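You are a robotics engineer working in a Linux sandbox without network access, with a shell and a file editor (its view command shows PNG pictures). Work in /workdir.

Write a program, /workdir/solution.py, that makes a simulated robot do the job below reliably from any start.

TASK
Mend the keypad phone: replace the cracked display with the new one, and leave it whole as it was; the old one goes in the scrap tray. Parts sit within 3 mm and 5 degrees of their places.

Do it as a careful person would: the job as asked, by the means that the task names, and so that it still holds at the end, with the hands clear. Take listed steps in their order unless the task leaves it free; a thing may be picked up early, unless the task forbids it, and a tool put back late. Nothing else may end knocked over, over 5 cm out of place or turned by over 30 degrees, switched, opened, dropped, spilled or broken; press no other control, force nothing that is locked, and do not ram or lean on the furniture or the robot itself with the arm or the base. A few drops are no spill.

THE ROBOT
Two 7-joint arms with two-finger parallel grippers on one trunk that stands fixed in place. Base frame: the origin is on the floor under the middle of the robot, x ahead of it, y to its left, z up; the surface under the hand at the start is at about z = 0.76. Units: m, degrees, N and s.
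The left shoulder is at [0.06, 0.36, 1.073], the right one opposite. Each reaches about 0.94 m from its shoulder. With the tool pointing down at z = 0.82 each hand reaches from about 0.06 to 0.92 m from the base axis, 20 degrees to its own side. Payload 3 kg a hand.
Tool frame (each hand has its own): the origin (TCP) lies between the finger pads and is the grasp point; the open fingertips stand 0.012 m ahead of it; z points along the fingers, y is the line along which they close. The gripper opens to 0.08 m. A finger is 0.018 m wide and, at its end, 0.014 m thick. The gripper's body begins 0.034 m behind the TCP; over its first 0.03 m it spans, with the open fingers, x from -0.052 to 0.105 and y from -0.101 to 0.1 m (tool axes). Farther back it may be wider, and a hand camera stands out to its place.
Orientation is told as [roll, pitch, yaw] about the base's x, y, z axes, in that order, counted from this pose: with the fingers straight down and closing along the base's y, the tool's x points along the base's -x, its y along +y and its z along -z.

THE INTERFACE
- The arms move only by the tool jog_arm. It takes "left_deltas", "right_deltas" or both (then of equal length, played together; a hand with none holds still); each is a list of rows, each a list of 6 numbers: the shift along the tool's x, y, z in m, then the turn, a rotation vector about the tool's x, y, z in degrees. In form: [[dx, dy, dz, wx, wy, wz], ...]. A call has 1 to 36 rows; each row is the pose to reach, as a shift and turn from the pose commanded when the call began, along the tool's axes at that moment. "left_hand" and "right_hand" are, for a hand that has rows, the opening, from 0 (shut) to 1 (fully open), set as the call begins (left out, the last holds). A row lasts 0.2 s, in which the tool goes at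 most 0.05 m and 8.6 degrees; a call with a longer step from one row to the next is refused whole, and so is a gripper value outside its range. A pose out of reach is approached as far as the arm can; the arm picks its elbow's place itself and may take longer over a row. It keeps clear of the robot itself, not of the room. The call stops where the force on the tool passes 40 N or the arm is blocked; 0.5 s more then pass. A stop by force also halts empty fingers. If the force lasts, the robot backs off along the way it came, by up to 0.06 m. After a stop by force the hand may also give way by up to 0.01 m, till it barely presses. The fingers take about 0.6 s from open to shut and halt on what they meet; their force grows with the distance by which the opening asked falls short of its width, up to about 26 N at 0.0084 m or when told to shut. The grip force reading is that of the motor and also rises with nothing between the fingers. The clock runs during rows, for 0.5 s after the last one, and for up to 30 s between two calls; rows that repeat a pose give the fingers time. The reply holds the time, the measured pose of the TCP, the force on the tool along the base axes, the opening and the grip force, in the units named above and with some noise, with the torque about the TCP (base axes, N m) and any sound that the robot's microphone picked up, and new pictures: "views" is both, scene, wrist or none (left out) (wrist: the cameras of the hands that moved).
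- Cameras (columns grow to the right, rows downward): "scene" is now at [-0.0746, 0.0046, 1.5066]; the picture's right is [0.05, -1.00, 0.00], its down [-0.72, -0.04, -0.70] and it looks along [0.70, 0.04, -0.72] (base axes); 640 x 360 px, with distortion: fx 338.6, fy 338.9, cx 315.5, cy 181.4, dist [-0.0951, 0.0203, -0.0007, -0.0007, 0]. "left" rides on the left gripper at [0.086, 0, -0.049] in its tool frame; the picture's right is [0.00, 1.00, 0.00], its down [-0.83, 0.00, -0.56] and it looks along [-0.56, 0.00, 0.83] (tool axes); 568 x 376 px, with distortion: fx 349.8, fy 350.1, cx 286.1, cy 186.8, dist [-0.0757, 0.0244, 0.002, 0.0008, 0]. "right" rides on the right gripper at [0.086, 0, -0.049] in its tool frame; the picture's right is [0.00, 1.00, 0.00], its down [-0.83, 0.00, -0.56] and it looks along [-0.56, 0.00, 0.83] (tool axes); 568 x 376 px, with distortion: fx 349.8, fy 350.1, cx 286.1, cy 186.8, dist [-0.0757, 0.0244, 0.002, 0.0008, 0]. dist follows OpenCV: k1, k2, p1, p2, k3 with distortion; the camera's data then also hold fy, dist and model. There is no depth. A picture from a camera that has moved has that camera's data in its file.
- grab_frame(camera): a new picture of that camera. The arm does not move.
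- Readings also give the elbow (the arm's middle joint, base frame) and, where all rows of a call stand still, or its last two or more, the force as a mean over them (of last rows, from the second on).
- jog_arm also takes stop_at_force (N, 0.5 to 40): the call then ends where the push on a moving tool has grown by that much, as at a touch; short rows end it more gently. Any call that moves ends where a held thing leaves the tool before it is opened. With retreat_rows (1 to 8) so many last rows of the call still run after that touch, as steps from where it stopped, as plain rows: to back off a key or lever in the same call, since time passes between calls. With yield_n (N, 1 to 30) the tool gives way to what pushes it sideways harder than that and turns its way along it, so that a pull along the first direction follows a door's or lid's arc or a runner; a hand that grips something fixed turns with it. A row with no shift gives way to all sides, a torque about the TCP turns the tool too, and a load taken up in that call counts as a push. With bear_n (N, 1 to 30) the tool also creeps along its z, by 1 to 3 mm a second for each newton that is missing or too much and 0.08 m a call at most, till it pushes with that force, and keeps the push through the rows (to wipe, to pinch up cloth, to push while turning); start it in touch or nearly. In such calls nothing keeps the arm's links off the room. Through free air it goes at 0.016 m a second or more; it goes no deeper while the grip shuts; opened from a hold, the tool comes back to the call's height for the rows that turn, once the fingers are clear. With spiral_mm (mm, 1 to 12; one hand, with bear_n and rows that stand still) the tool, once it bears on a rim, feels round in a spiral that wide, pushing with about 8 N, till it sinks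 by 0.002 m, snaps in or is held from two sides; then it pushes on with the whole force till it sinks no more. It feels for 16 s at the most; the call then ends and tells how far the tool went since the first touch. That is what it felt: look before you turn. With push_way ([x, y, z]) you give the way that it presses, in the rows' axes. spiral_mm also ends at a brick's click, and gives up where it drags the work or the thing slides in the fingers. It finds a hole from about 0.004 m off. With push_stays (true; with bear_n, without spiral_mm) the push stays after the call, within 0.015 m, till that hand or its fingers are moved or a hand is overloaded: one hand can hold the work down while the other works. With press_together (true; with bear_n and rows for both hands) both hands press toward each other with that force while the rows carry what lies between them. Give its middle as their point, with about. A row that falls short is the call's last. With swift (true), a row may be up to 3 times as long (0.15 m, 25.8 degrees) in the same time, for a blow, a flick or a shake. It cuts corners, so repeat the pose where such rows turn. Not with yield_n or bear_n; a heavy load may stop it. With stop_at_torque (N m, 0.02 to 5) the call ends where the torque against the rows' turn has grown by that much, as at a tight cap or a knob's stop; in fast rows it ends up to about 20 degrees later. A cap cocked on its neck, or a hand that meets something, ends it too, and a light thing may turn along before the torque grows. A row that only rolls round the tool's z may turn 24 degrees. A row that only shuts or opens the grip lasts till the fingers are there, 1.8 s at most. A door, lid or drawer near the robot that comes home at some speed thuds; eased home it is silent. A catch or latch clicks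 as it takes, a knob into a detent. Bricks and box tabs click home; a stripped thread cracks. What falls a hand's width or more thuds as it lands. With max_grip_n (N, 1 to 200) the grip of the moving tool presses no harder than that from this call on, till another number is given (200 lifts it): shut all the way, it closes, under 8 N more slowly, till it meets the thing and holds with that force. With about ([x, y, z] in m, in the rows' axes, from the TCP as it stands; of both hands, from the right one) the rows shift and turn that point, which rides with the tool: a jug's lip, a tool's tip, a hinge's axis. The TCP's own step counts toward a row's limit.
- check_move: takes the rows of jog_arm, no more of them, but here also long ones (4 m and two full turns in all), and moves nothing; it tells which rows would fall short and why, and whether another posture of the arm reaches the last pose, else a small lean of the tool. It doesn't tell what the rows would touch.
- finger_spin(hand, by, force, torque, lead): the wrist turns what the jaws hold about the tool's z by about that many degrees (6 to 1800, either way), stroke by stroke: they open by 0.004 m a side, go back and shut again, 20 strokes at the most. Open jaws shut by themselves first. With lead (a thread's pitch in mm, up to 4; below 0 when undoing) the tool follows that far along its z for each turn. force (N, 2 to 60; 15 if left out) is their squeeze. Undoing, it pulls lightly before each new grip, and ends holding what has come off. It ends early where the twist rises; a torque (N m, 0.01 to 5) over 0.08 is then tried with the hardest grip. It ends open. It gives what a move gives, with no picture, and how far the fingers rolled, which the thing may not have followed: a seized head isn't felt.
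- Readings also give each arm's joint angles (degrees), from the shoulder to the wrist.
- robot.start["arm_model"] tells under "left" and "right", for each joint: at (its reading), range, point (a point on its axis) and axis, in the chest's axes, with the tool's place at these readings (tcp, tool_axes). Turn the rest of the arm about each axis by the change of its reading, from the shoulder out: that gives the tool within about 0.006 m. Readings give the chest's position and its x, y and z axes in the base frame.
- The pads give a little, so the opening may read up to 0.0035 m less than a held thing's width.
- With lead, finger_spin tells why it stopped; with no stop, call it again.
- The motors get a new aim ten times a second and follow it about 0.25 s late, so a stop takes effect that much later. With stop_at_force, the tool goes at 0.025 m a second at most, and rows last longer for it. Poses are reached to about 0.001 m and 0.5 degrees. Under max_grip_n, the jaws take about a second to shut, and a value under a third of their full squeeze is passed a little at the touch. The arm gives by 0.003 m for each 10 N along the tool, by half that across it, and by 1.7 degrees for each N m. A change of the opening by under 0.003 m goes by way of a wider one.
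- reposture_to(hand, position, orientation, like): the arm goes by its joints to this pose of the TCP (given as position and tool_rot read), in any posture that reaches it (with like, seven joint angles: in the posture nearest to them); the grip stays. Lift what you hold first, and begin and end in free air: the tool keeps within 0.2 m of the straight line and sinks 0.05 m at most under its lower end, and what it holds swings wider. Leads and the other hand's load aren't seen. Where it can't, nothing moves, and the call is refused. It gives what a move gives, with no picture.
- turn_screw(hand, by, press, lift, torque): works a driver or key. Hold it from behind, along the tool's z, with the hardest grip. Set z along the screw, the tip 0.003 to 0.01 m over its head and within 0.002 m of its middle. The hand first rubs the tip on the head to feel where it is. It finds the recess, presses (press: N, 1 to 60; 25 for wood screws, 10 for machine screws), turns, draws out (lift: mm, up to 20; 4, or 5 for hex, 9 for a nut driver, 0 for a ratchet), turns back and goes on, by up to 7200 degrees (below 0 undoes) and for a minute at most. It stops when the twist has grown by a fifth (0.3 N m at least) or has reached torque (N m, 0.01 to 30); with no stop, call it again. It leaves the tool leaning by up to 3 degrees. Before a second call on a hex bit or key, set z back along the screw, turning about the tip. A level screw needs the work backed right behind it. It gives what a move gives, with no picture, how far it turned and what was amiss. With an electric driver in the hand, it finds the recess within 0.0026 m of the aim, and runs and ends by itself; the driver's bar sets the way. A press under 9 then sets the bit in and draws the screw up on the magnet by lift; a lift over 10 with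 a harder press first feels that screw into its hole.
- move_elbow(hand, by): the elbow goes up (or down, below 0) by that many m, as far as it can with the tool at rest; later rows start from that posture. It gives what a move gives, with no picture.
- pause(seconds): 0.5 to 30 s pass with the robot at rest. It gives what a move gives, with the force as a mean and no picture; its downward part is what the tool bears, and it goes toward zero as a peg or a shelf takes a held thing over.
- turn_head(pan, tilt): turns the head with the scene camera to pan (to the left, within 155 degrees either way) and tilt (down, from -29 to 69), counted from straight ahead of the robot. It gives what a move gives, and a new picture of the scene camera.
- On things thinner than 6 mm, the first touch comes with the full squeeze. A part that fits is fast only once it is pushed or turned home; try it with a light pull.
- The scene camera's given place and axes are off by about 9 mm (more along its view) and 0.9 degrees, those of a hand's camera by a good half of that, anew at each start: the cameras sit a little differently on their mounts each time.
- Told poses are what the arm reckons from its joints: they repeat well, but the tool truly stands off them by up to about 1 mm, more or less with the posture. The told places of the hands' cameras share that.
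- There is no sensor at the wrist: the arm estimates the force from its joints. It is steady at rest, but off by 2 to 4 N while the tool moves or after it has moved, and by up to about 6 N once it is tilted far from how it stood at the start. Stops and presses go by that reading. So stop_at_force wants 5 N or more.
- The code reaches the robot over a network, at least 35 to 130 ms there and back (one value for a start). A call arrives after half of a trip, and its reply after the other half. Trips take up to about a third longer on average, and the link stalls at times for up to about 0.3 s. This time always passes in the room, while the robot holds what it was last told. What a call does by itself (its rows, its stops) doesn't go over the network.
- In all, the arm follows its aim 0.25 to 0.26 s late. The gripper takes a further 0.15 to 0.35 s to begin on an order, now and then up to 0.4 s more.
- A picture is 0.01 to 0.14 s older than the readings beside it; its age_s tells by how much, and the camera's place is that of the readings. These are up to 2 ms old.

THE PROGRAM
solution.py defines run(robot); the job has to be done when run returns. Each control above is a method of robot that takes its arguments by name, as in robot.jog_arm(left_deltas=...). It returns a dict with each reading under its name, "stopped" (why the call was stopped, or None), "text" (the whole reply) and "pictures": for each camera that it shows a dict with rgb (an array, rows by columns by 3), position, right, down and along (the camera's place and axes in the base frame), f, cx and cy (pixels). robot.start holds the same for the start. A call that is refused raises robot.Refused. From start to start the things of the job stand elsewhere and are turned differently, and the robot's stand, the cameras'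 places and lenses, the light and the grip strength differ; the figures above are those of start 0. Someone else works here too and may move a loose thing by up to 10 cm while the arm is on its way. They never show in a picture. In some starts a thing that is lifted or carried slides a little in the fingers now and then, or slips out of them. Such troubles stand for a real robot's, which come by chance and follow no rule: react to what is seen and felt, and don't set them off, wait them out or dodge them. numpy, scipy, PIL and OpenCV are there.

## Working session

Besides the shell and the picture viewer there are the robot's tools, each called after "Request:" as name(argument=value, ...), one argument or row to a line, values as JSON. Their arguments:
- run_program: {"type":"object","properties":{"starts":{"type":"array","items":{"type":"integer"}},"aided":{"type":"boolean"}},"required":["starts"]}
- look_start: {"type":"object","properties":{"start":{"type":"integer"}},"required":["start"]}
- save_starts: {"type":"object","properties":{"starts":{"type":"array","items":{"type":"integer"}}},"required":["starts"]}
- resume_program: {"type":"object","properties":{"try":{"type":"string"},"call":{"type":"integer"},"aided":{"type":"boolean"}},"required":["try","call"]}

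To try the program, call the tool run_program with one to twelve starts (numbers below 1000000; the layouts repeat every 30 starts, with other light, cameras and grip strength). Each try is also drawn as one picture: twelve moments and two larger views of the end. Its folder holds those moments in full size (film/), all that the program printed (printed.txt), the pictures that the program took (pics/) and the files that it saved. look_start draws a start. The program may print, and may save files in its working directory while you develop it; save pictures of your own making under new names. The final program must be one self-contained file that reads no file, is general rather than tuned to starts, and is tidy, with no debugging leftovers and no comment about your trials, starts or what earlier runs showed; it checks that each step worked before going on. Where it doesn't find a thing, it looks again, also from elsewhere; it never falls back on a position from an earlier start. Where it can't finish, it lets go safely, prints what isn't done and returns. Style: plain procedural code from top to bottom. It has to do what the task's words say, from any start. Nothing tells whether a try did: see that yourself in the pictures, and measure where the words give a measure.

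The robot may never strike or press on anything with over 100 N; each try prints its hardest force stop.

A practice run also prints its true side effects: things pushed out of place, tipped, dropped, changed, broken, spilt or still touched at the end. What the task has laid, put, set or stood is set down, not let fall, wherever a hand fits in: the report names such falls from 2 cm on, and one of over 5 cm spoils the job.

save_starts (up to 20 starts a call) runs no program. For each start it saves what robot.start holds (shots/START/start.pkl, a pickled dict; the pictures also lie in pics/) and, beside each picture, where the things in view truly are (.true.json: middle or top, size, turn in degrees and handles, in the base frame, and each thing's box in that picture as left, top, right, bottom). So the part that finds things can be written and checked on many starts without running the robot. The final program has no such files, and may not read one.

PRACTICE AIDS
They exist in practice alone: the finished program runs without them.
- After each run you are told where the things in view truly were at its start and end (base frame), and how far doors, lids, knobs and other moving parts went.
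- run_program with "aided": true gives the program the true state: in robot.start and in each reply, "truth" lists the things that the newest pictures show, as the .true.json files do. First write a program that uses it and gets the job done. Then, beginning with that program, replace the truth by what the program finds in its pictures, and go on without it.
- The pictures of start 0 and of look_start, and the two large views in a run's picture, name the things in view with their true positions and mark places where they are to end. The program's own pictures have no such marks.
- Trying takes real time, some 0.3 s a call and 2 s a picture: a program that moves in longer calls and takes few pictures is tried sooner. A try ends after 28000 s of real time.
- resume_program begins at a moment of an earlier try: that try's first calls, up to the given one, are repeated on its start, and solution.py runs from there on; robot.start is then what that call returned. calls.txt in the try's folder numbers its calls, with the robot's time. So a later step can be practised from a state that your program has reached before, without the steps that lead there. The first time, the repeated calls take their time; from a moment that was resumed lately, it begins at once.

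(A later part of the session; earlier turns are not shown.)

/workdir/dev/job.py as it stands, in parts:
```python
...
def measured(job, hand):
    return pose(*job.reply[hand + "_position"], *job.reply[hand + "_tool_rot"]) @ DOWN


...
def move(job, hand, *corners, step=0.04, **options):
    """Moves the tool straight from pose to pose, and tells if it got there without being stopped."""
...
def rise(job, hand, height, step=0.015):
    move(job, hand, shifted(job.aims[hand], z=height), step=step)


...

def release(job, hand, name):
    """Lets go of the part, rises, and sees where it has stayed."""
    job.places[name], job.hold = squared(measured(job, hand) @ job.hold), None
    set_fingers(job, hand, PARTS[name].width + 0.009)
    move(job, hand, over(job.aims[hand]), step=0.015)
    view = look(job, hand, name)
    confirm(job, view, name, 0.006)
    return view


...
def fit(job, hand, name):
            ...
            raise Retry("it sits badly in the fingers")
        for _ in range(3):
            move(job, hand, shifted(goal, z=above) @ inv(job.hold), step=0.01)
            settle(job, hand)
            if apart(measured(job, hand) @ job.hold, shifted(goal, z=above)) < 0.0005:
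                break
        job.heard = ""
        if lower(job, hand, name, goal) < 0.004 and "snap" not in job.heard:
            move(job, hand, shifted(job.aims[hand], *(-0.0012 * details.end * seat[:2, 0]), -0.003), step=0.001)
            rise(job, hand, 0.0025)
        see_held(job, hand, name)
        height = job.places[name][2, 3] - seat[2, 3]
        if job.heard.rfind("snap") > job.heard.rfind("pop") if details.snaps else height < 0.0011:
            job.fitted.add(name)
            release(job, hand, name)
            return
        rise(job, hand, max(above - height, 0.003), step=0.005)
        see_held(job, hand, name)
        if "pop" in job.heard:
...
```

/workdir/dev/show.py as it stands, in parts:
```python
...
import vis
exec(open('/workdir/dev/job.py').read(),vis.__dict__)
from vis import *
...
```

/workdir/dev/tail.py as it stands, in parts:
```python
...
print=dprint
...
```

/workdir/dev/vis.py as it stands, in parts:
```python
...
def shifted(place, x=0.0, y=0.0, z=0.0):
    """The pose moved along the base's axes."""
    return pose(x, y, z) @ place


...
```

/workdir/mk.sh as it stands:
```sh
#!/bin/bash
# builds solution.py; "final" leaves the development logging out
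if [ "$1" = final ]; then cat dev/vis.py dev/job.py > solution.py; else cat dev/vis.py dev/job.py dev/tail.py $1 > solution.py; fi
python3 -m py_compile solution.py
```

```bash
cd /workdir; grep -E "^(12[89]|13[0-7]) " runs/023_start68/moves.txt | cut -c1-230; echo; grep -E "^(16[4-9]) " runs/023_start67/moves.txt | cut -c1-230; echo; grep -lE "passed its" runs/0[12]*/trace.txt; grep -hE "passed its" runs/01[4-9]*/trace.txt | cut -c1-120; echo; grep -E "^(33[2-8]) " runs/023_start69/moves.txt | cut -c1-200
```

```text
128 t211.7 bring/bring/pick/inspect/inspect/travel left [0.761, 0.2442, 0.8345] [0.0, 0.1, 0.2] F[-1.0, 0.7, 0.0] gap 0.0563  
129 t212.7 bring/bring/pick/inspect/inspect left [0.761, 0.2443, 0.8349] [0.0, 0.0, 0.2] F[-0.9, 0.3, -0.4] gap 0.0563  
130 t213.6 bring/bring/pick/grasp left [0.7613, 0.2445, 0.8256] [0.0, -0.1, 0.2] F[0.2, 0.3, 1.3] gap 0.0563  
131 t214.8 bring/bring/pick/grasp left [0.7608, 0.2442, 0.8107] [0.0, 0.0, 0.2] F[-0.3, 0.1, 1.1] gap 0.0563  
132 t215.8 bring/bring/pick/grasp left [0.7608, 0.2442, 0.8109] [0.0, 0.0, 0.2] F[-0.3, -0.4, 0.7] gap 0.0563  
133 t217.3 bring/bring/pick/grasp left [0.7602, 0.2441, 0.8038] [0.0, 0.0, -0.3] F[0.3, 0.4, 1.3] gap 0.0563  
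134 t218.4 bring/bring/pick/grasp/shut_on/set_fingers left [0.7602, 0.2445, 0.8049] [0.0, 0.0, -0.3] F[0.6, 0.2, -0.8] gap 0.0425 stopped in row 1 (left hand): the force on the tool passed i 
135 t219.6 bring/bring/pick left [0.7603, 0.2448, 0.8107] [0.0, -0.1, -0.2] F[0.0, -0.3, -0.9] gap 0.0425  
136 t220.4 bring/bring/pick left [0.7606, 0.2447, 0.8188] [0.0, -0.1, -0.3] F[-0.4, 0.5, -1.0] gap 0.043  
137 t221.4 bring/bring/pick/see_held left [0.7606, 0.2446, 0.8189] [0.0, -0.1, -0.2] F[-0.3, 0.4, -0.9] gap 0.043  

164 t261.3 bring/bring/pick/inspect/inspect left [0.7548, 0.1299, 0.83] [0.8, 0.0, -3.2] F[-0.7, -1.2, 0.6] gap 0.0521  
165 t263.8 bring/bring/pick/make_room/drag/travel left [0.7533, 0.1246, 0.8298] [0.3, -0.1, -3.2] F[1.4, 0.6, -0.8] gap 0.0  
166 t265.5 bring/bring/pick/make_room/drag left [0.7534, 0.125, 0.8007] [0.3, -0.1, -3.2] F[-0.7, 0.8, 2.6] gap 0.0  
167 t267.7 bring/bring/pick/make_room/drag left [0.7536, 0.1248, 0.7831] [0.3, -0.1, -3.2] F[-0.6, -1.0, 1.4] gap 0.0 TOUCH 
168 t270.8 bring/bring/pick/make_room/drag left [0.7475, 0.1033, 0.7794] [0.4, -0.1, -3.2] F[0.2, 0.5, 2.4] gap 0.0 stopped in row 13 (left hand): the force on the tool passed  
169 t272.0 bring/bring/pick/make_room left [0.7479, 0.1036, 0.8307] [0.4, -0.1, -3.2] F[0.7, -1.0, -0.4] gap 0.0  

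runs/013_start4/trace.txt
runs/014_start7/trace.txt
runs/018_start25/trace.txt
runs/023_start67/trace.txt
runs/023_start68/trace.txt
[48 t76.3 p20]    * bring/pick/grasp stopped in row 2 (left hand): the force on the tool passed its limit at 40 N (the r
[360 t523.5 p121]    * bring/pick/grasp stopped in row 1 (left hand): the force on the tool passed its limit at 40 N (th
[538 t789.5 p194]    * bring/pick/grasp stopped in row 2 (left hand): the force on the tool passed its limit at 40 N (th
[663 t980.1 p244]    * bring/pick/grasp stopped in row 2 (left hand): the force on the tool passed its limit at 40 N (th
[687 t1016.7 p255]    * bring/pick/grasp stopped in row 2 (left hand): the force on the tool passed its limit at 40 N (t
[689 t1018.7 p256]    * bring/pick/grasp stopped in row 1 (left hand): the force on the tool passed its limit at 40 N (t
[711 t1048.5 p264]    * bring/pick/grasp stopped in row 1 (left hand): the force on the tool passed its limit at 40 N (t
[758 t1113.6 p281]    * bring/pick/grasp stopped in row 1 (left hand): the force on the tool passed its limit at 40 N (t
[156 t243.8 p51]    * bring/pick/drag stopped in row 29 (left hand): the force on the tool passed its limit at 40 N (the
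[218 t372.8 p73]    * bring/pick/drag stopped in row 24 (left hand): the force on the tool passed its limit at 40 N (the

332 t519.4 bring/bring/fit left [0.727, 0.1447, 0.8247] [0.4, 0.1, -0.1] F[0.0, -1.4, 0.8] gap 0.0585  
333 t520.2 bring/bring/fit left [0.7275, 0.1433, 0.8246] [0.4, 0.1, -0.1] F[-0.6, 0.0, 1.3] gap 0.0585  
334 t521.3 bring/bring/fit left [0.7275, 0.1434, 0.8247] [0.4, 0.1, -0.1] F[-0.8, 0.8, 1.0] gap 0.0585  
335 t524.2 bring/bring/fit/lower left [0.7263, 0.1435, 0.8064] [0.4, 0.1, -0.1] F[1.0, 0.0, 1.8] gap 0.0585 TOUCH 
336 t525.6 bring/bring/fit left [0.7275, 0.1441, 0.8026] [0.5, 0.2, -0.2] F[2.5, -1.0, -1.1] gap 0.0585  ['heard: snap']
337 t526.5 bring/bring/fit left [0.7279, 0.1439, 0.8057] [0.4, 0.1, -0.1] F[-0.3, -0.1, -1.1] gap 0.0585  ['heard: pop']
338 t527.5 bring/bring/fit/see_held left [0.7278, 0.144, 0.8055] [0.4, 0.1, -0.1] F[0.0, -0.2, -0.7] gap 0.0585  
```

```bash
cd /workdir/dev; cat t14.py; python3 t14.py '02[023]*' | tail -30
```

```text
import glob,re,collections,ast,numpy as np,sys
G=collections.defaultdict(list)
for d in sorted(sum((glob.glob('/workdir/runs/'+p) for p in sys.argv[1:]),[])):
    tr=open(d+'/trace.txt').read().splitlines(); cur=None
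    for l in tr:
        m=re.search(r'===== (.*) (\w+)$',l)
        if m: cur=(m[1],'seat' if m[2]=='seat' else 'off')
        m=re.search(r'\]   held [a-z ]* (\[.*?\])',l)
        if m and cur:
            v=ast.literal_eval(m[1])
            if abs(v[4])<2: G[cur].append(round(-v[2]-12,1))
            cur=None
for k,v in sorted(G.items()): print(k,len(v),np.round(np.percentile(v,[0,5,25,50,75,95,100]),1))
('bezel', 'off') 33 [0.  0.1 0.2 0.4 0.5 0.8 1.1]
('bezel', 'seat') 37 [0.  0.1 0.3 0.6 0.7 1.  1.1]
('cracked display', 'off') 33 [0.3 1.3 1.6 2.  2.1 2.4 2.6]
('front shell', 'off') 34 [1.1 1.4 1.7 2.  2.2 3.8 4.6]
('front shell', 'seat') 37 [1.2 1.3 1.7 1.8 2.  2.2 2.6]
('keypad', 'off') 34 [1.  1.1 1.4 1.6 2.  2.1 2.3]
('keypad', 'seat') 34 [0.1 1.  1.4 1.7 2.  2.2 5.9]
('new display', 'seat') 30 [0.9 1.2 1.6 1.8 2.  2.2 3.2]
('plain bumper', 'off') 34 [5.1 5.5 5.7 6.  6.2 6.5 6.5]
('plain bumper', 'seat') 38 [3.3 4.2 4.9 5.2 5.5 6.  6.2]
('torch bumper', 'off') 26 [4.8 5.3 5.9 6.1 6.3 6.5 6.6]
('torch bumper', 'seat') 25 [4.4 4.5 4.9 5.4 5.9 6.2 6.3]
```

```bash
cd /workdir; python3 - <<'E'
import glob,re,ast,numpy as np,collections
R=[]
for d in sorted(glob.glob('runs/02[023]*')):
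    L=[re.match(r'(\d+) t\S+ (\S*) (\w+) (\[.*?\]) (\[.*?\]) F(\[.*?\]) gap (\S+)(.*)',l) for l in open(d+'/moves.txt')]
    L=[m for m in L if m]
    for a,b,c in zip(L,L[1:],L[2:]):
        if a[2].endswith('fit/lower') and b[2].endswith('/fit') and c[2].endswith('/fit'):
            z=[ast.literal_eval(m[4])[2]*1000 for m in (a,b,c)]; f=[ast.literal_eval(m[6])[2] for m in (a,b,c)]
            R.append((round(float(a[7]),2),z[1]-z[0],z[2]-z[0],*f))
R=np.array(R); print(len(R)); np.set_printoptions(precision=1,suppress=True)
for g in np.unique(R[:,0]):
    S=R[R[:,0]==g]; print(g,len(S),'cols: dz pressed, dz after, F touch, F pressed, F after'); print(np.percentile(S[:,1:],[0,50,100],axis=0))
E
python3 - <<'E'
s=open('/workdir/dev/job.py').read()
s=s.replace('''            move(job, hand, shifted(job.aims[hand], *(-0.0012 * details.end * seat[:2, 0]), -0.003), step=0.001)
            rise(job, hand, 0.0025)
''','''            press(job, hand, -0.0012 * details.end * seat[:2, 0])
''')
s=s.replace('''def release(job, hand, name):
''','''def press(job, hand, along):
    """Presses the held part down while shifting it along, then eases off by as much as the arm has given."""
    move(job, hand, shifted(job.aims[hand], *along, -0.003), step=0.001)
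    given = measured(job, hand)[2, 3] - job.aims[hand][2, 3]
    rise(job, hand, max(given - 0.0005, 0))


def release(job, hand, name):
''')
open('/workdir/dev/job.py','w').write(s)
E
diff dev/job.py dev/job_v5a.py; cp dev/job.py dev/job_v5b.py; ./mk.sh
```

```text
114
0.04 108 cols: dz pressed, dz after, F touch, F pressed, F after
[[-2.6 -1.  -1.9  0.  -1. ]
 [-0.1 -0.1  0.8  5.8  2.8]
 [ 0.   0.2  3.9  9.   6.4]]
0.05 2 cols: dz pressed, dz after, F touch, F pressed, F after
[[-1.3 -1.4  2.1  6.5  1.5]
 [-1.1 -1.3  2.9  8.4  1.7]
 [-0.9 -1.3  3.7 10.4  1.9]]
0.06 4 cols: dz pressed, dz after, F touch, F pressed, F after
[[-3.8 -1.  -2.8 -1.1 -1.4]
 [-2.7 -0.8 -0.4  0.2 -1.1]
 [-1.4 -0.6  1.8  1.  -0.9]]
664,670d663
< def press(job, hand, along):
<     """Presses the held part down while shifting it along, then eases off by as much as the arm has given."""
<     move(job, hand, shifted(job.aims[hand], *along, -0.003), step=0.001)
<     given = measured(job, hand)[2, 3] - job.aims[hand][2, 3]
<     rise(job, hand, max(given - 0.0005, 0))
< 
< 
731c724,725
<             press(job, hand, -0.0012 * details.end * seat[:2, 0])
---
>             move(job, hand, shifted(job.aims[hand], *(-0.0012 * details.end * seat[:2, 0]), -0.003), step=0.001)
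>             rise(job, hand, 0.0025)
```

Request:
run_program(
  starts=[70,71,72,73,74,75,76,77,78,79],
  aided=true,
)

```text
start 70: the program ran to its end; ended at 404 s after 262 calls; force stops 0; side effects: none; picture: runs/024_start70/film.png
truly, at the start (base frame, m): new display middle [0.644, -0.03, 0.776], turned -89.0 degrees; steel bezel middle [0.762, 0.145, 0.794], turned -90.0 degrees; keypad middle [0.71, 0.145, 0.796], turned -90.0 degrees; phone chassis middle [0.74, 0.145, 0.786], turned -90.0 degrees; front shell middle [0.74, 0.145, 0.794], turned -90.0 degrees; torch bumper middle [0.801, 0.145, 0.795], turned -90.0 degrees; plain bumper middle [0.678, 0.145, 0.794], turned -90.0 degrees; cracked display middle [0.766, 0.145, 0.793], turned -90.0 degrees; scrap top [0.575, 0.155, 0.764], turned -157.0 degrees; leaflet middle [0.793, 0.421, 0.862], turned -95.0 degrees; scrap tray middle [0.575, 0.155, 0.77], turned -157.0 degrees; display rest middle [0.644, -0.03, 0.766], turned -89.0 degrees
truly, at the end (base frame, m): new display middle [0.766, 0.145, 0.793], turned -90.0 degrees; steel bezel middle [0.762, 0.145, 0.794], turned -90.0 degrees; keypad middle [0.71, 0.145, 0.796], turned -89.0 degrees; front shell middle [0.74, 0.145, 0.794], turned -90.0 degrees; torch bumper middle [0.801, 0.145, 0.795], turned -89.0 degrees; plain bumper middle [0.678, 0.145, 0.794], turned -90.0 degrees; cracked display middle [0.577, 0.156, 0.766], turned -67.0 degrees; scrap top [0.575, 0.155, 0.764], turned -157.0 degrees; charging cable middle [0.691, -0.313, 0.763]; scrap tray middle [0.575, 0.155, 0.77], turned -157.0 degrees; leaflet middle [0.793, 0.421, 0.862], turned -95.0 degrees; charging plug middle [0.723, -0.23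, 0.763], turned -90.0 degrees; bench charger middle [0.79, -0.46, 0.777], turned -90.0 degrees
cpu 19 t 403.6 OK []

start 71: the program ran to its end; ended at 387 s after 266 calls; force stops 0; side effects: none; picture: runs/024_start71/film.png
truly, at the start (base frame, m): new display middle [0.765, -0.039, 0.776], turned -87.0 degrees; steel bezel middle [0.762, 0.095, 0.794], turned -90.0 degrees; keypad middle [0.71, 0.095, 0.796], turned -90.0 degrees; phone chassis middle [0.74, 0.095, 0.786], turned -90.0 degrees; front shell middle [0.74, 0.095, 0.794], turned -90.0 degrees; torch bumper middle [0.801, 0.095, 0.795], turned -90.0 degrees; plain bumper middle [0.678, 0.095, 0.794], turned -90.0 degrees; cracked display middle [0.766, 0.095, 0.793], turned -90.0 degrees; scrap top [0.617, -0.104, 0.764], turned -116.0 degrees; scrap tray middle [0.617, -0.104, 0.77], turned -116.0 degrees; charging plug middle [0.723, -0.28, 0.763], turned -90.0 degrees; display rest middle [0.765, -0.039, 0.766], turned -87.0 degrees; charging cable middle [0.691, -0.363, 0.763]; phone with a flat battery middle [0.85, -0.21, 0.764], turned 90.0 degrees; spare battery middle [0.865, -0.14, 0.763], turned -90.0 degrees; spare battery middle [0.865, -0.075, 0.763], turned -90.0 degrees
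truly, at the end (base frame, m): new display middle [0.766, 0.095, 0.793], turned -90.0 degrees; steel bezel middle [0.761, 0.095, 0.794], turned -90.0 degrees; keypad middle [0.71, 0.095, 0.796], turned -90.0 degrees; front shell middle [0.74, 0.095, 0.794], turned -90.0 degrees; torch bumper middle [0.801, 0.095, 0.795], turned -90.0 degrees; plain bumper middle [0.678, 0.095, 0.794], turned -90.0 degrees; cracked display middle [0.619, -0.104, 0.766], turned -116.0 degrees; scrap top [0.617, -0.104, 0.764], turned -116.0 degrees; charging cable middle [0.691, -0.363, 0.763]; leaflet middle [0.78, 0.503, 0.862], turned -93.0 degrees; charging plug middle [0.723, -0.28, 0.763], turned -90.0 degrees; scrap tray middle [0.617, -0.104, 0.77], turned -116.0 degrees; bench charger middle [0.79, -0.51, 0.777], turned -90.0 degrees
cpu 17 t 386.6 OK []

start 72: the program ran to its end; ended at 394 s after 266 calls; force stops 0; side effects: none; picture: runs/024_start72/film.png
truly, at the start (base frame, m): new display middle [0.692, 0.092, 0.776], turned -56.0 degrees; steel bezel middle [0.762, 0.195, 0.794], turned -90.0 degrees; keypad middle [0.71, 0.195, 0.796], turned -90.0 degrees; phone chassis middle [0.74, 0.195, 0.786], turned -90.0 degrees; front shell middle [0.74, 0.195, 0.794], turned -90.0 degrees; torch bumper middle [0.801, 0.195, 0.795], turned -90.0 degrees; plain bumper middle [0.678, 0.195, 0.794], turned -90.0 degrees; cracked display middle [0.766, 0.195, 0.793], turned -90.0 degrees; scrap top [0.62, -0.049, 0.764], turned -92.0 degrees; scrap tray middle [0.62, -0.049, 0.77], turned -92.0 degrees; charging plug middle [0.723, -0.18, 0.763], turned -90.0 degrees; charging cable middle [0.691, -0.263, 0.763]; display rest middle [0.692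, 0.092, 0.766], turned -56.0 degrees; phone with a flat battery middle [0.85, -0.11, 0.764], turned 90.0 degrees; spare battery middle [0.865, -0.04, 0.763], turned -90.0 degrees
truly, at the end (base frame, m): new display middle [0.766, 0.195, 0.793], turned -90.0 degrees; steel bezel middle [0.761, 0.194, 0.794], turned -90.0 degrees; keypad middle [0.71, 0.195, 0.796], turned -90.0 degrees; front shell middle [0.74, 0.195, 0.794], turned -90.0 degrees; torch bumper middle [0.801, 0.195, 0.795], turned -89.0 degrees; plain bumper middle [0.678, 0.195, 0.794], turned -89.0 degrees; cracked display middle [0.621, -0.049, 0.766], turned -92.0 degrees; scrap top [0.621, -0.049, 0.764], turned -92.0 degrees; charging cable middle [0.691, -0.263, 0.763]; leaflet middle [0.779, 0.54, 0.862], turned -82.0 degrees; bench charger middle [0.79, -0.41, 0.777], turned -90.0 degrees; charging plug middle [0.723, -0.18, 0.763], turned -90.0 degrees
cpu 17 t 394.0 OK []

start 73: the program ran to its end; ended at 384 s after 264 calls; force stops 0; side effects: none; picture: runs/024_start73/film.png
truly, at the start (base frame, m): new display middle [0.724, 0.041, 0.776], turned -119.0 degrees; steel bezel middle [0.812, 0.145, 0.794], turned -90.0 degrees; keypad middle [0.76, 0.145, 0.796], turned -90.0 degrees; phone chassis middle [0.79, 0.145, 0.786], turned -90.0 degrees; front shell middle [0.79, 0.145, 0.794], turned -90.0 degrees; torch bumper middle [0.851, 0.145, 0.795], turned -90.0 degrees; plain bumper middle [0.728, 0.145, 0.794], turned -90.0 degrees; cracked display middle [0.816, 0.145, 0.793], turned -90.0 degrees; scrap top [0.676, -0.116, 0.764], turned -121.0 degrees; scrap tray middle [0.676, -0.116, 0.77], turned -121.0 degrees; charging plug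 middle [0.773, -0.23, 0.763], turned -90.0 degrees; charging cable middle [0.741, -0.313, 0.763]; display rest middle [0.724, 0.041, 0.766], turned -119.0 degrees; phone with a flat battery middle [0.9, -0.16, 0.764], turned 90.0 degrees; spare battery middle [0.915, -0.09, 0.763], turned -90.0 degrees; spare battery middle [0.915, -0.025, 0.763], turned -90.0 degrees
truly, at the end (base frame, m): new display middle [0.816, 0.145, 0.793], turned -90.0 degrees; steel bezel middle [0.812, 0.145, 0.794], turned -90.0 degrees; keypad middle [0.759, 0.145, 0.796], turned -90.0 degrees; front shell middle [0.79, 0.145, 0.794], turned -90.0 degrees; torch bumper middle [0.851, 0.145, 0.795], turned -90.0 degrees; plain bumper middle [0.728, 0.145, 0.794], turned -90.0 degrees; cracked display middle [0.677, -0.116, 0.766], turned -121.0 degrees; scrap top [0.676, -0.116, 0.764], turned -121.0 degrees; charging cable middle [0.741, -0.313, 0.763]; leaflet middle [0.835, 0.476, 0.862], turned -79.0 degrees; scrap tray middle [0.676, -0.116, 0.77], turned -121.0 degrees; charging plug middle [0.773, -0.23, 0.763], turned -90.0 degrees
cpu 17 t 384.1 OK []

start 74: the program ran to its end; ended at 406 s after 276 calls; force stops 0; side effects: none; picture: runs/024_start74/film.png
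truly, at the start (base frame, m): new display middle [0.651, 0.042, 0.776], turned -81.0 degrees; steel bezel middle [0.762, 0.145, 0.794], turned -90.0 degrees; keypad middle [0.71, 0.145, 0.796], turned -90.0 degrees; phone chassis middle [0.74, 0.145, 0.786], turned -90.0 degrees; front shell middle [0.74, 0.145, 0.794], turned -90.0 degrees; torch bumper middle [0.801, 0.145, 0.795], turned -90.0 degrees; plain bumper middle [0.678, 0.145, 0.794], turned -90.0 degrees; cracked display middle [0.766, 0.145, 0.793], turned -90.0 degrees; scrap top [0.653, -0.107, 0.764], turned -75.0 degrees; scrap tray middle [0.653, -0.107, 0.77], turned -75.0 degrees; charging plug middle [0.723, -0.23, 0.763], turned -90.0 degrees; charging cable middle [0.691, -0.313, 0.763]; leaflet middle [0.779, 0.503, 0.862], turned -88.0 degrees; display rest middle [0.651, 0.042, 0.766], turned -81.0 degrees; phone with a flat battery middle [0.85, -0.16, 0.764], turned 90.0 degrees; spare battery middle [0.865, -0.09, 0.763], turned -90.0 degrees
truly, at the end (base frame, m): new display middle [0.765, 0.145, 0.793], turned -90.0 degrees; steel bezel middle [0.762, 0.145, 0.794], turned -90.0 degrees; keypad middle [0.709, 0.145, 0.796], turned -90.0 degrees; front shell middle [0.74, 0.145, 0.794], turned -90.0 degrees; torch bumper middle [0.801, 0.145, 0.795], turned -90.0 degrees; plain bumper middle [0.678, 0.145, 0.794], turned -90.0 degrees; cracked display middle [0.655, -0.107, 0.766], turned -75.0 degrees; scrap top [0.653, -0.107, 0.764], turned -75.0 degrees; charging cable middle [0.691, -0.313, 0.763]; leaflet middle [0.779, 0.503, 0.862], turned -88.0 degrees; charging plug middle [0.723, -0.23, 0.763], turned -90.0 degrees; bench charger middle [0.79, -0.46, 0.777],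 turned -90.0 degrees; scrap tray middle [0.653, -0.107, 0.77], turned -75.0 degrees
cpu 18 t 406.3 OK []

start 75: the program ran to its end; ended at 422 s after 276 calls; force stops 0; side effects: none; picture: runs/024_start75/film.png
truly, at the start (base frame, m): new display middle [0.675, 0.011, 0.776], turned -108.0 degrees; steel bezel middle [0.762, 0.145, 0.794], turned -90.0 degrees; keypad middle [0.71, 0.145, 0.796], turned -90.0 degrees; phone chassis middle [0.74, 0.145, 0.786], turned -90.0 degrees; front shell middle [0.74, 0.145, 0.794], turned -90.0 degrees; torch bumper middle [0.801, 0.145, 0.795], turned -90.0 degrees; plain bumper middle [0.678, 0.145, 0.794], turned -90.0 degrees; cracked display middle [0.766, 0.145, 0.793], turned -90.0 degrees; scrap top [0.66, -0.133, 0.764], turned -119.0 degrees; scrap tray middle [0.66, -0.133, 0.77], turned -119.0 degrees; charging plug middle [0.723, -0.23, 0.763], turned -90.0 degrees; display rest middle [0.675, 0.011, 0.766], turned -108.0 degrees; leaflet middle [0.798, 0.526, 0.862], turned -89.0 degrees; charging cable middle [0.691, -0.313, 0.763]; phone with a flat battery middle [0.85, -0.16, 0.764], turned 90.0 degrees; spare battery middle [0.865, -0.09, 0.763], turned -90.0 degrees
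truly, at the end (base frame, m): new display middle [0.766, 0.145, 0.793], turned -90.0 degrees; keypad middle [0.71, 0.144, 0.796], turned -90.0 degrees; front shell middle [0.74, 0.145, 0.794], turned -90.0 degrees; torch bumper middle [0.801, 0.145, 0.795], turned -89.0 degrees; plain bumper middle [0.678, 0.145, 0.794], turned -90.0 degrees; cracked display middle [0.662, -0.133, 0.766], turned -119.0 degrees; scrap top [0.66, -0.133, 0.764], turned -119.0 degrees; charging cable middle [0.691, -0.313, 0.763]; charging plug middle [0.723, -0.23, 0.763], turned -90.0 degrees; leaflet middle [0.798, 0.526, 0.862], turned -89.0 degrees; bench charger middle [0.79, -0.46, 0.777], turned -90.0 degrees; scrap tray middle [0.66, -0.133, 0.77], turned -119.0 degrees
cpu 17 t 421.5 OK []

start 76: the program ran to its end; ended at 434 s after 282 calls; force stops 0; side effects: none; picture: runs/024_start76/film.png
truly, at the start (base frame, m): new display middle [0.757, 0.015, 0.776], turned -75.0 degrees; steel bezel middle [0.812, 0.145, 0.794], turned -90.0 degrees; keypad middle [0.76, 0.145, 0.796], turned -90.0 degrees; phone chassis middle [0.79, 0.145, 0.786], turned -90.0 degrees; front shell middle [0.79, 0.145, 0.794], turned -90.0 degrees; torch bumper middle [0.851, 0.145, 0.795], turned -90.0 degrees; plain bumper middle [0.728, 0.145, 0.794], turned -90.0 degrees; cracked display middle [0.816, 0.145, 0.793], turned -90.0 degrees; scrap top [0.721, -0.126, 0.764], turned -80.0 degrees; scrap tray middle [0.721, -0.126, 0.77], turned -80.0 degrees; charging plug middle [0.773, -0.23, 0.763], turned -90.0 degrees; charging cable middle [0.741, -0.313, 0.763]; leaflet middle [0.832, 0.48, 0.862], turned -90.0 degrees; display rest middle [0.757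, 0.015, 0.766], turned -75.0 degrees
truly, at the end (base frame, m): new display middle [0.816, 0.145, 0.793], turned -90.0 degrees; steel bezel middle [0.812, 0.145, 0.794], turned -90.0 degrees; keypad middle [0.759, 0.144, 0.796], turned -90.0 degrees; front shell middle [0.79, 0.145, 0.794], turned -90.0 degrees; torch bumper middle [0.851, 0.145, 0.795], turned -90.0 degrees; plain bumper middle [0.728, 0.145, 0.794], turned -91.0 degrees; cracked display middle [0.722, -0.126, 0.766], turned -80.0 degrees; scrap top [0.721, -0.126, 0.764], turned -80.0 degrees; charging cable middle [0.741, -0.313, 0.763]; leaflet middle [0.832, 0.48, 0.862], turned -90.0 degrees; charging plug middle [0.773, -0.23, 0.763], turned -90.0 degrees
cpu 18 t 434.1 OK []

start 77: the program ran to its end; ended at 435 s after 290 calls; force stops 0; side effects: none; picture: runs/024_start77/film.png
truly, at the start (base frame, m): new display middle [0.761, -0.123, 0.776], turned -87.0 degrees; steel bezel middle [0.762, 0.045, 0.794], turned -90.0 degrees; keypad middle [0.71, 0.045, 0.796], turned -90.0 degrees; phone chassis middle [0.74, 0.045, 0.786], turned -90.0 degrees; front shell middle [0.74, 0.045, 0.794], turned -90.0 degrees; torch bumper middle [0.801, 0.045, 0.795], turned -90.0 degrees; plain bumper middle [0.678, 0.045, 0.794], turned -90.0 degrees; cracked display middle [0.766, 0.045, 0.793], turned -90.0 degrees; scrap top [0.618, -0.076, 0.764], turned -23.0 degrees; charging plug middle [0.723, -0.33, 0.763], turned -90.0 degrees; charging cable middle [0.691, -0.413, 0.763]; scrap tray middle [0.618, -0.076, 0.77], turned -23.0 degrees; leaflet middle [0.794, 0.459, 0.862], turned -101.0 degrees; display rest middle [0.761, -0.123, 0.766], turned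 -87.0 degrees; phone with a flat battery middle [0.85, -0.26, 0.764], turned 90.0 degrees; spare battery middle [0.865, -0.19, 0.763], turned -90.0 degrees
truly, at the end (base frame, m): new display middle [0.766, 0.045, 0.793], turned -90.0 degrees; steel bezel middle [0.761, 0.044, 0.794], turned -90.0 degrees; keypad middle [0.71, 0.045, 0.796], turned -89.0 degrees; phone chassis middle [0.74, 0.045, 0.786], turned -90.0 degrees; front shell middle [0.74, 0.045, 0.794], turned -90.0 degrees; torch bumper middle [0.801, 0.045, 0.795], turned -90.0 degrees; plain bumper middle [0.678, 0.045, 0.794], turned -91.0 degrees; cracked display middle [0.619, -0.076, 0.766], turned -113.0 degrees; scrap top [0.618, -0.076, 0.764], turned -23.0 degrees; charging cable middle [0.691, -0.413, 0.763]; charging plug middle [0.723, -0.33, 0.763], turned -90.0 degrees; leaflet middle [0.794, 0.459, 0.862], turned -101.0 degrees; scrap tray middle [0.618, -0.076, 0.77], turned -23.0 degrees; bench charger middle [0.79, -0.56, 0.777], turned -90.0 degrees
cpu 21 t 435.1 OK []

start 78: the program ran to its end; ended at 416 s after 279 calls; force stops 0; side effects: none; picture: runs/024_start78/film.png
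truly, at the start (base frame, m): new display middle [0.7, 0.002, 0.776], turned -77.0 degrees; steel bezel middle [0.762, 0.145, 0.794], turned -90.0 degrees; keypad middle [0.71, 0.145, 0.796], turned -90.0 degrees; phone chassis middle [0.74, 0.145, 0.786], turned -90.0 degrees; front shell middle [0.74, 0.145, 0.794], turned -90.0 degrees; torch bumper middle [0.801, 0.145, 0.795], turned -90.0 degrees; plain bumper middle [0.678, 0.145, 0.794], turned -90.0 degrees; cracked display middle [0.766, 0.145, 0.793], turned -90.0 degrees; scrap top [0.699, -0.138, 0.764], turned -88.0 degrees; scrap tray middle [0.699, -0.138, 0.77], turned -88.0 degrees; charging plug middle [0.723, -0.23, 0.763], turned -90.0 degrees; charging cable middle [0.691, -0.313, 0.763]; display rest middle [0.7, 0.002, 0.766], turned -77.0 degrees; phone with a flat battery middle [0.85, -0.16, 0.764], turned 90.0 degrees; spare battery middle [0.865, -0.09, 0.763], turned -90.0 degrees; bench charger middle [0.79, -0.46, 0.777], turned -90.0 degrees
truly, at the end (base frame, m): new display middle [0.766, 0.145, 0.793], turned -90.0 degrees; steel bezel middle [0.762, 0.145, 0.794], turned -90.0 degrees; keypad middle [0.71, 0.145, 0.796], turned -90.0 degrees; front shell middle [0.74, 0.145, 0.794], turned -90.0 degrees; torch bumper middle [0.801, 0.145, 0.795], turned -90.0 degrees; plain bumper middle [0.678, 0.145, 0.794], turned -89.0 degrees; cracked display middle [0.702, -0.137, 0.766], turned -88.0 degrees; scrap top [0.699, -0.138, 0.764], turned -88.0 degrees; charging cable middle [0.691, -0.313, 0.763]; leaflet middle [0.793, 0.489, 0.862], turned -86.0 degrees; charging plug middle [0.723, -0.23, 0.763], turned -90.0 degrees; bench charger middle [0.79, -0.46, 0.777],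 turned -90.0 degrees; scrap tray middle [0.699, -0.138, 0.77], turned -88.0 degrees
cpu 22 t 416.4 OK ['torch bumper: it slipped out of the fingers', 'keypad: it slipped out of the fingers']

start 79: the program ran to its end; ended at 392 s after 270 calls; force stops 0; side effects: none; picture: runs/024_start79/film.png
truly, at the start (base frame, m): new display middle [0.641, 0.08, 0.776], turned -91.0 degrees; steel bezel middle [0.762, 0.195, 0.794], turned -90.0 degrees; keypad middle [0.71, 0.195, 0.796], turned -90.0 degrees; phone chassis middle [0.74, 0.195, 0.786], turned -90.0 degrees; front shell middle [0.74, 0.195, 0.794], turned -90.0 degrees; torch bumper middle [0.801, 0.195, 0.795], turned -90.0 degrees; plain bumper middle [0.678, 0.195, 0.794], turned -90.0 degrees; cracked display middle [0.766, 0.195, 0.793], turned -90.0 degrees; scrap top [0.661, -0.09, 0.764], turned -70.0 degrees; scrap tray middle [0.661, -0.09, 0.77], turned -70.0 degrees; charging plug middle [0.723, -0.18, 0.763], turned -90.0 degrees; charging cable middle [0.691, -0.263, 0.763]; display rest middle [0.641, 0.08, 0.766], turned -91.0 degrees; phone with a flat battery middle [0.85, -0.11, 0.764], turned 90.0 degrees
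truly, at the end (base frame, m): new display middle [0.766, 0.195, 0.793], turned -90.0 degrees; steel bezel middle [0.762, 0.195, 0.794], turned -90.0 degrees; keypad middle [0.71, 0.195, 0.796], turned -90.0 degrees; front shell middle [0.74, 0.195, 0.794], turned -90.0 degrees; torch bumper middle [0.801, 0.195, 0.795], turned -91.0 degrees; plain bumper middle [0.678, 0.195, 0.794], turned -90.0 degrees; cracked display middle [0.662, -0.09, 0.766], turned -70.0 degrees; scrap top [0.661, -0.09, 0.764], turned -70.0 degrees; charging cable middle [0.691, -0.263, 0.763]; leaflet middle [0.792, 0.503, 0.862], turned -80.0 degrees; bench charger middle [0.79, -0.41, 0.777], turned -90.0 degrees; charging plug middle [0.723, -0.18, 0.763], turned -90.0 degrees
cpu 17 t 392.0 OK []
```

```bash
cd /workdir; ./mk.sh final; cp solution.py dev/final_v5.py; md5sum solution.py; echo "long lines: $(awk 'length>120' solution.py | wc -l)"; grep -nE "open\(|pickle|truth|TEST|debug|TODO" solution.py; python3 - <<'E'
import ast,re
s=open('/workdir/solution.py').read(); t=ast.parse(s)
names=[n.name for n in t.body if isinstance(n,(ast.FunctionDef,ast.ClassDef))]+[x.id for n in t.body if isinstance(n,ast.Assign) for g in n.targets for x in ast.walk(g) if isinstance(x,ast.Name)]
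print('unused:',[n for n in names if len(re.findall(r'\b'+n+r'\b',s))<2]); print(len(s.splitlines()),'lines')
E
```

```text
b58e2d8ac48c7d4d042f992a050e9f96  solution.py
long lines: 0
unused: ['run']
1267 lines
```

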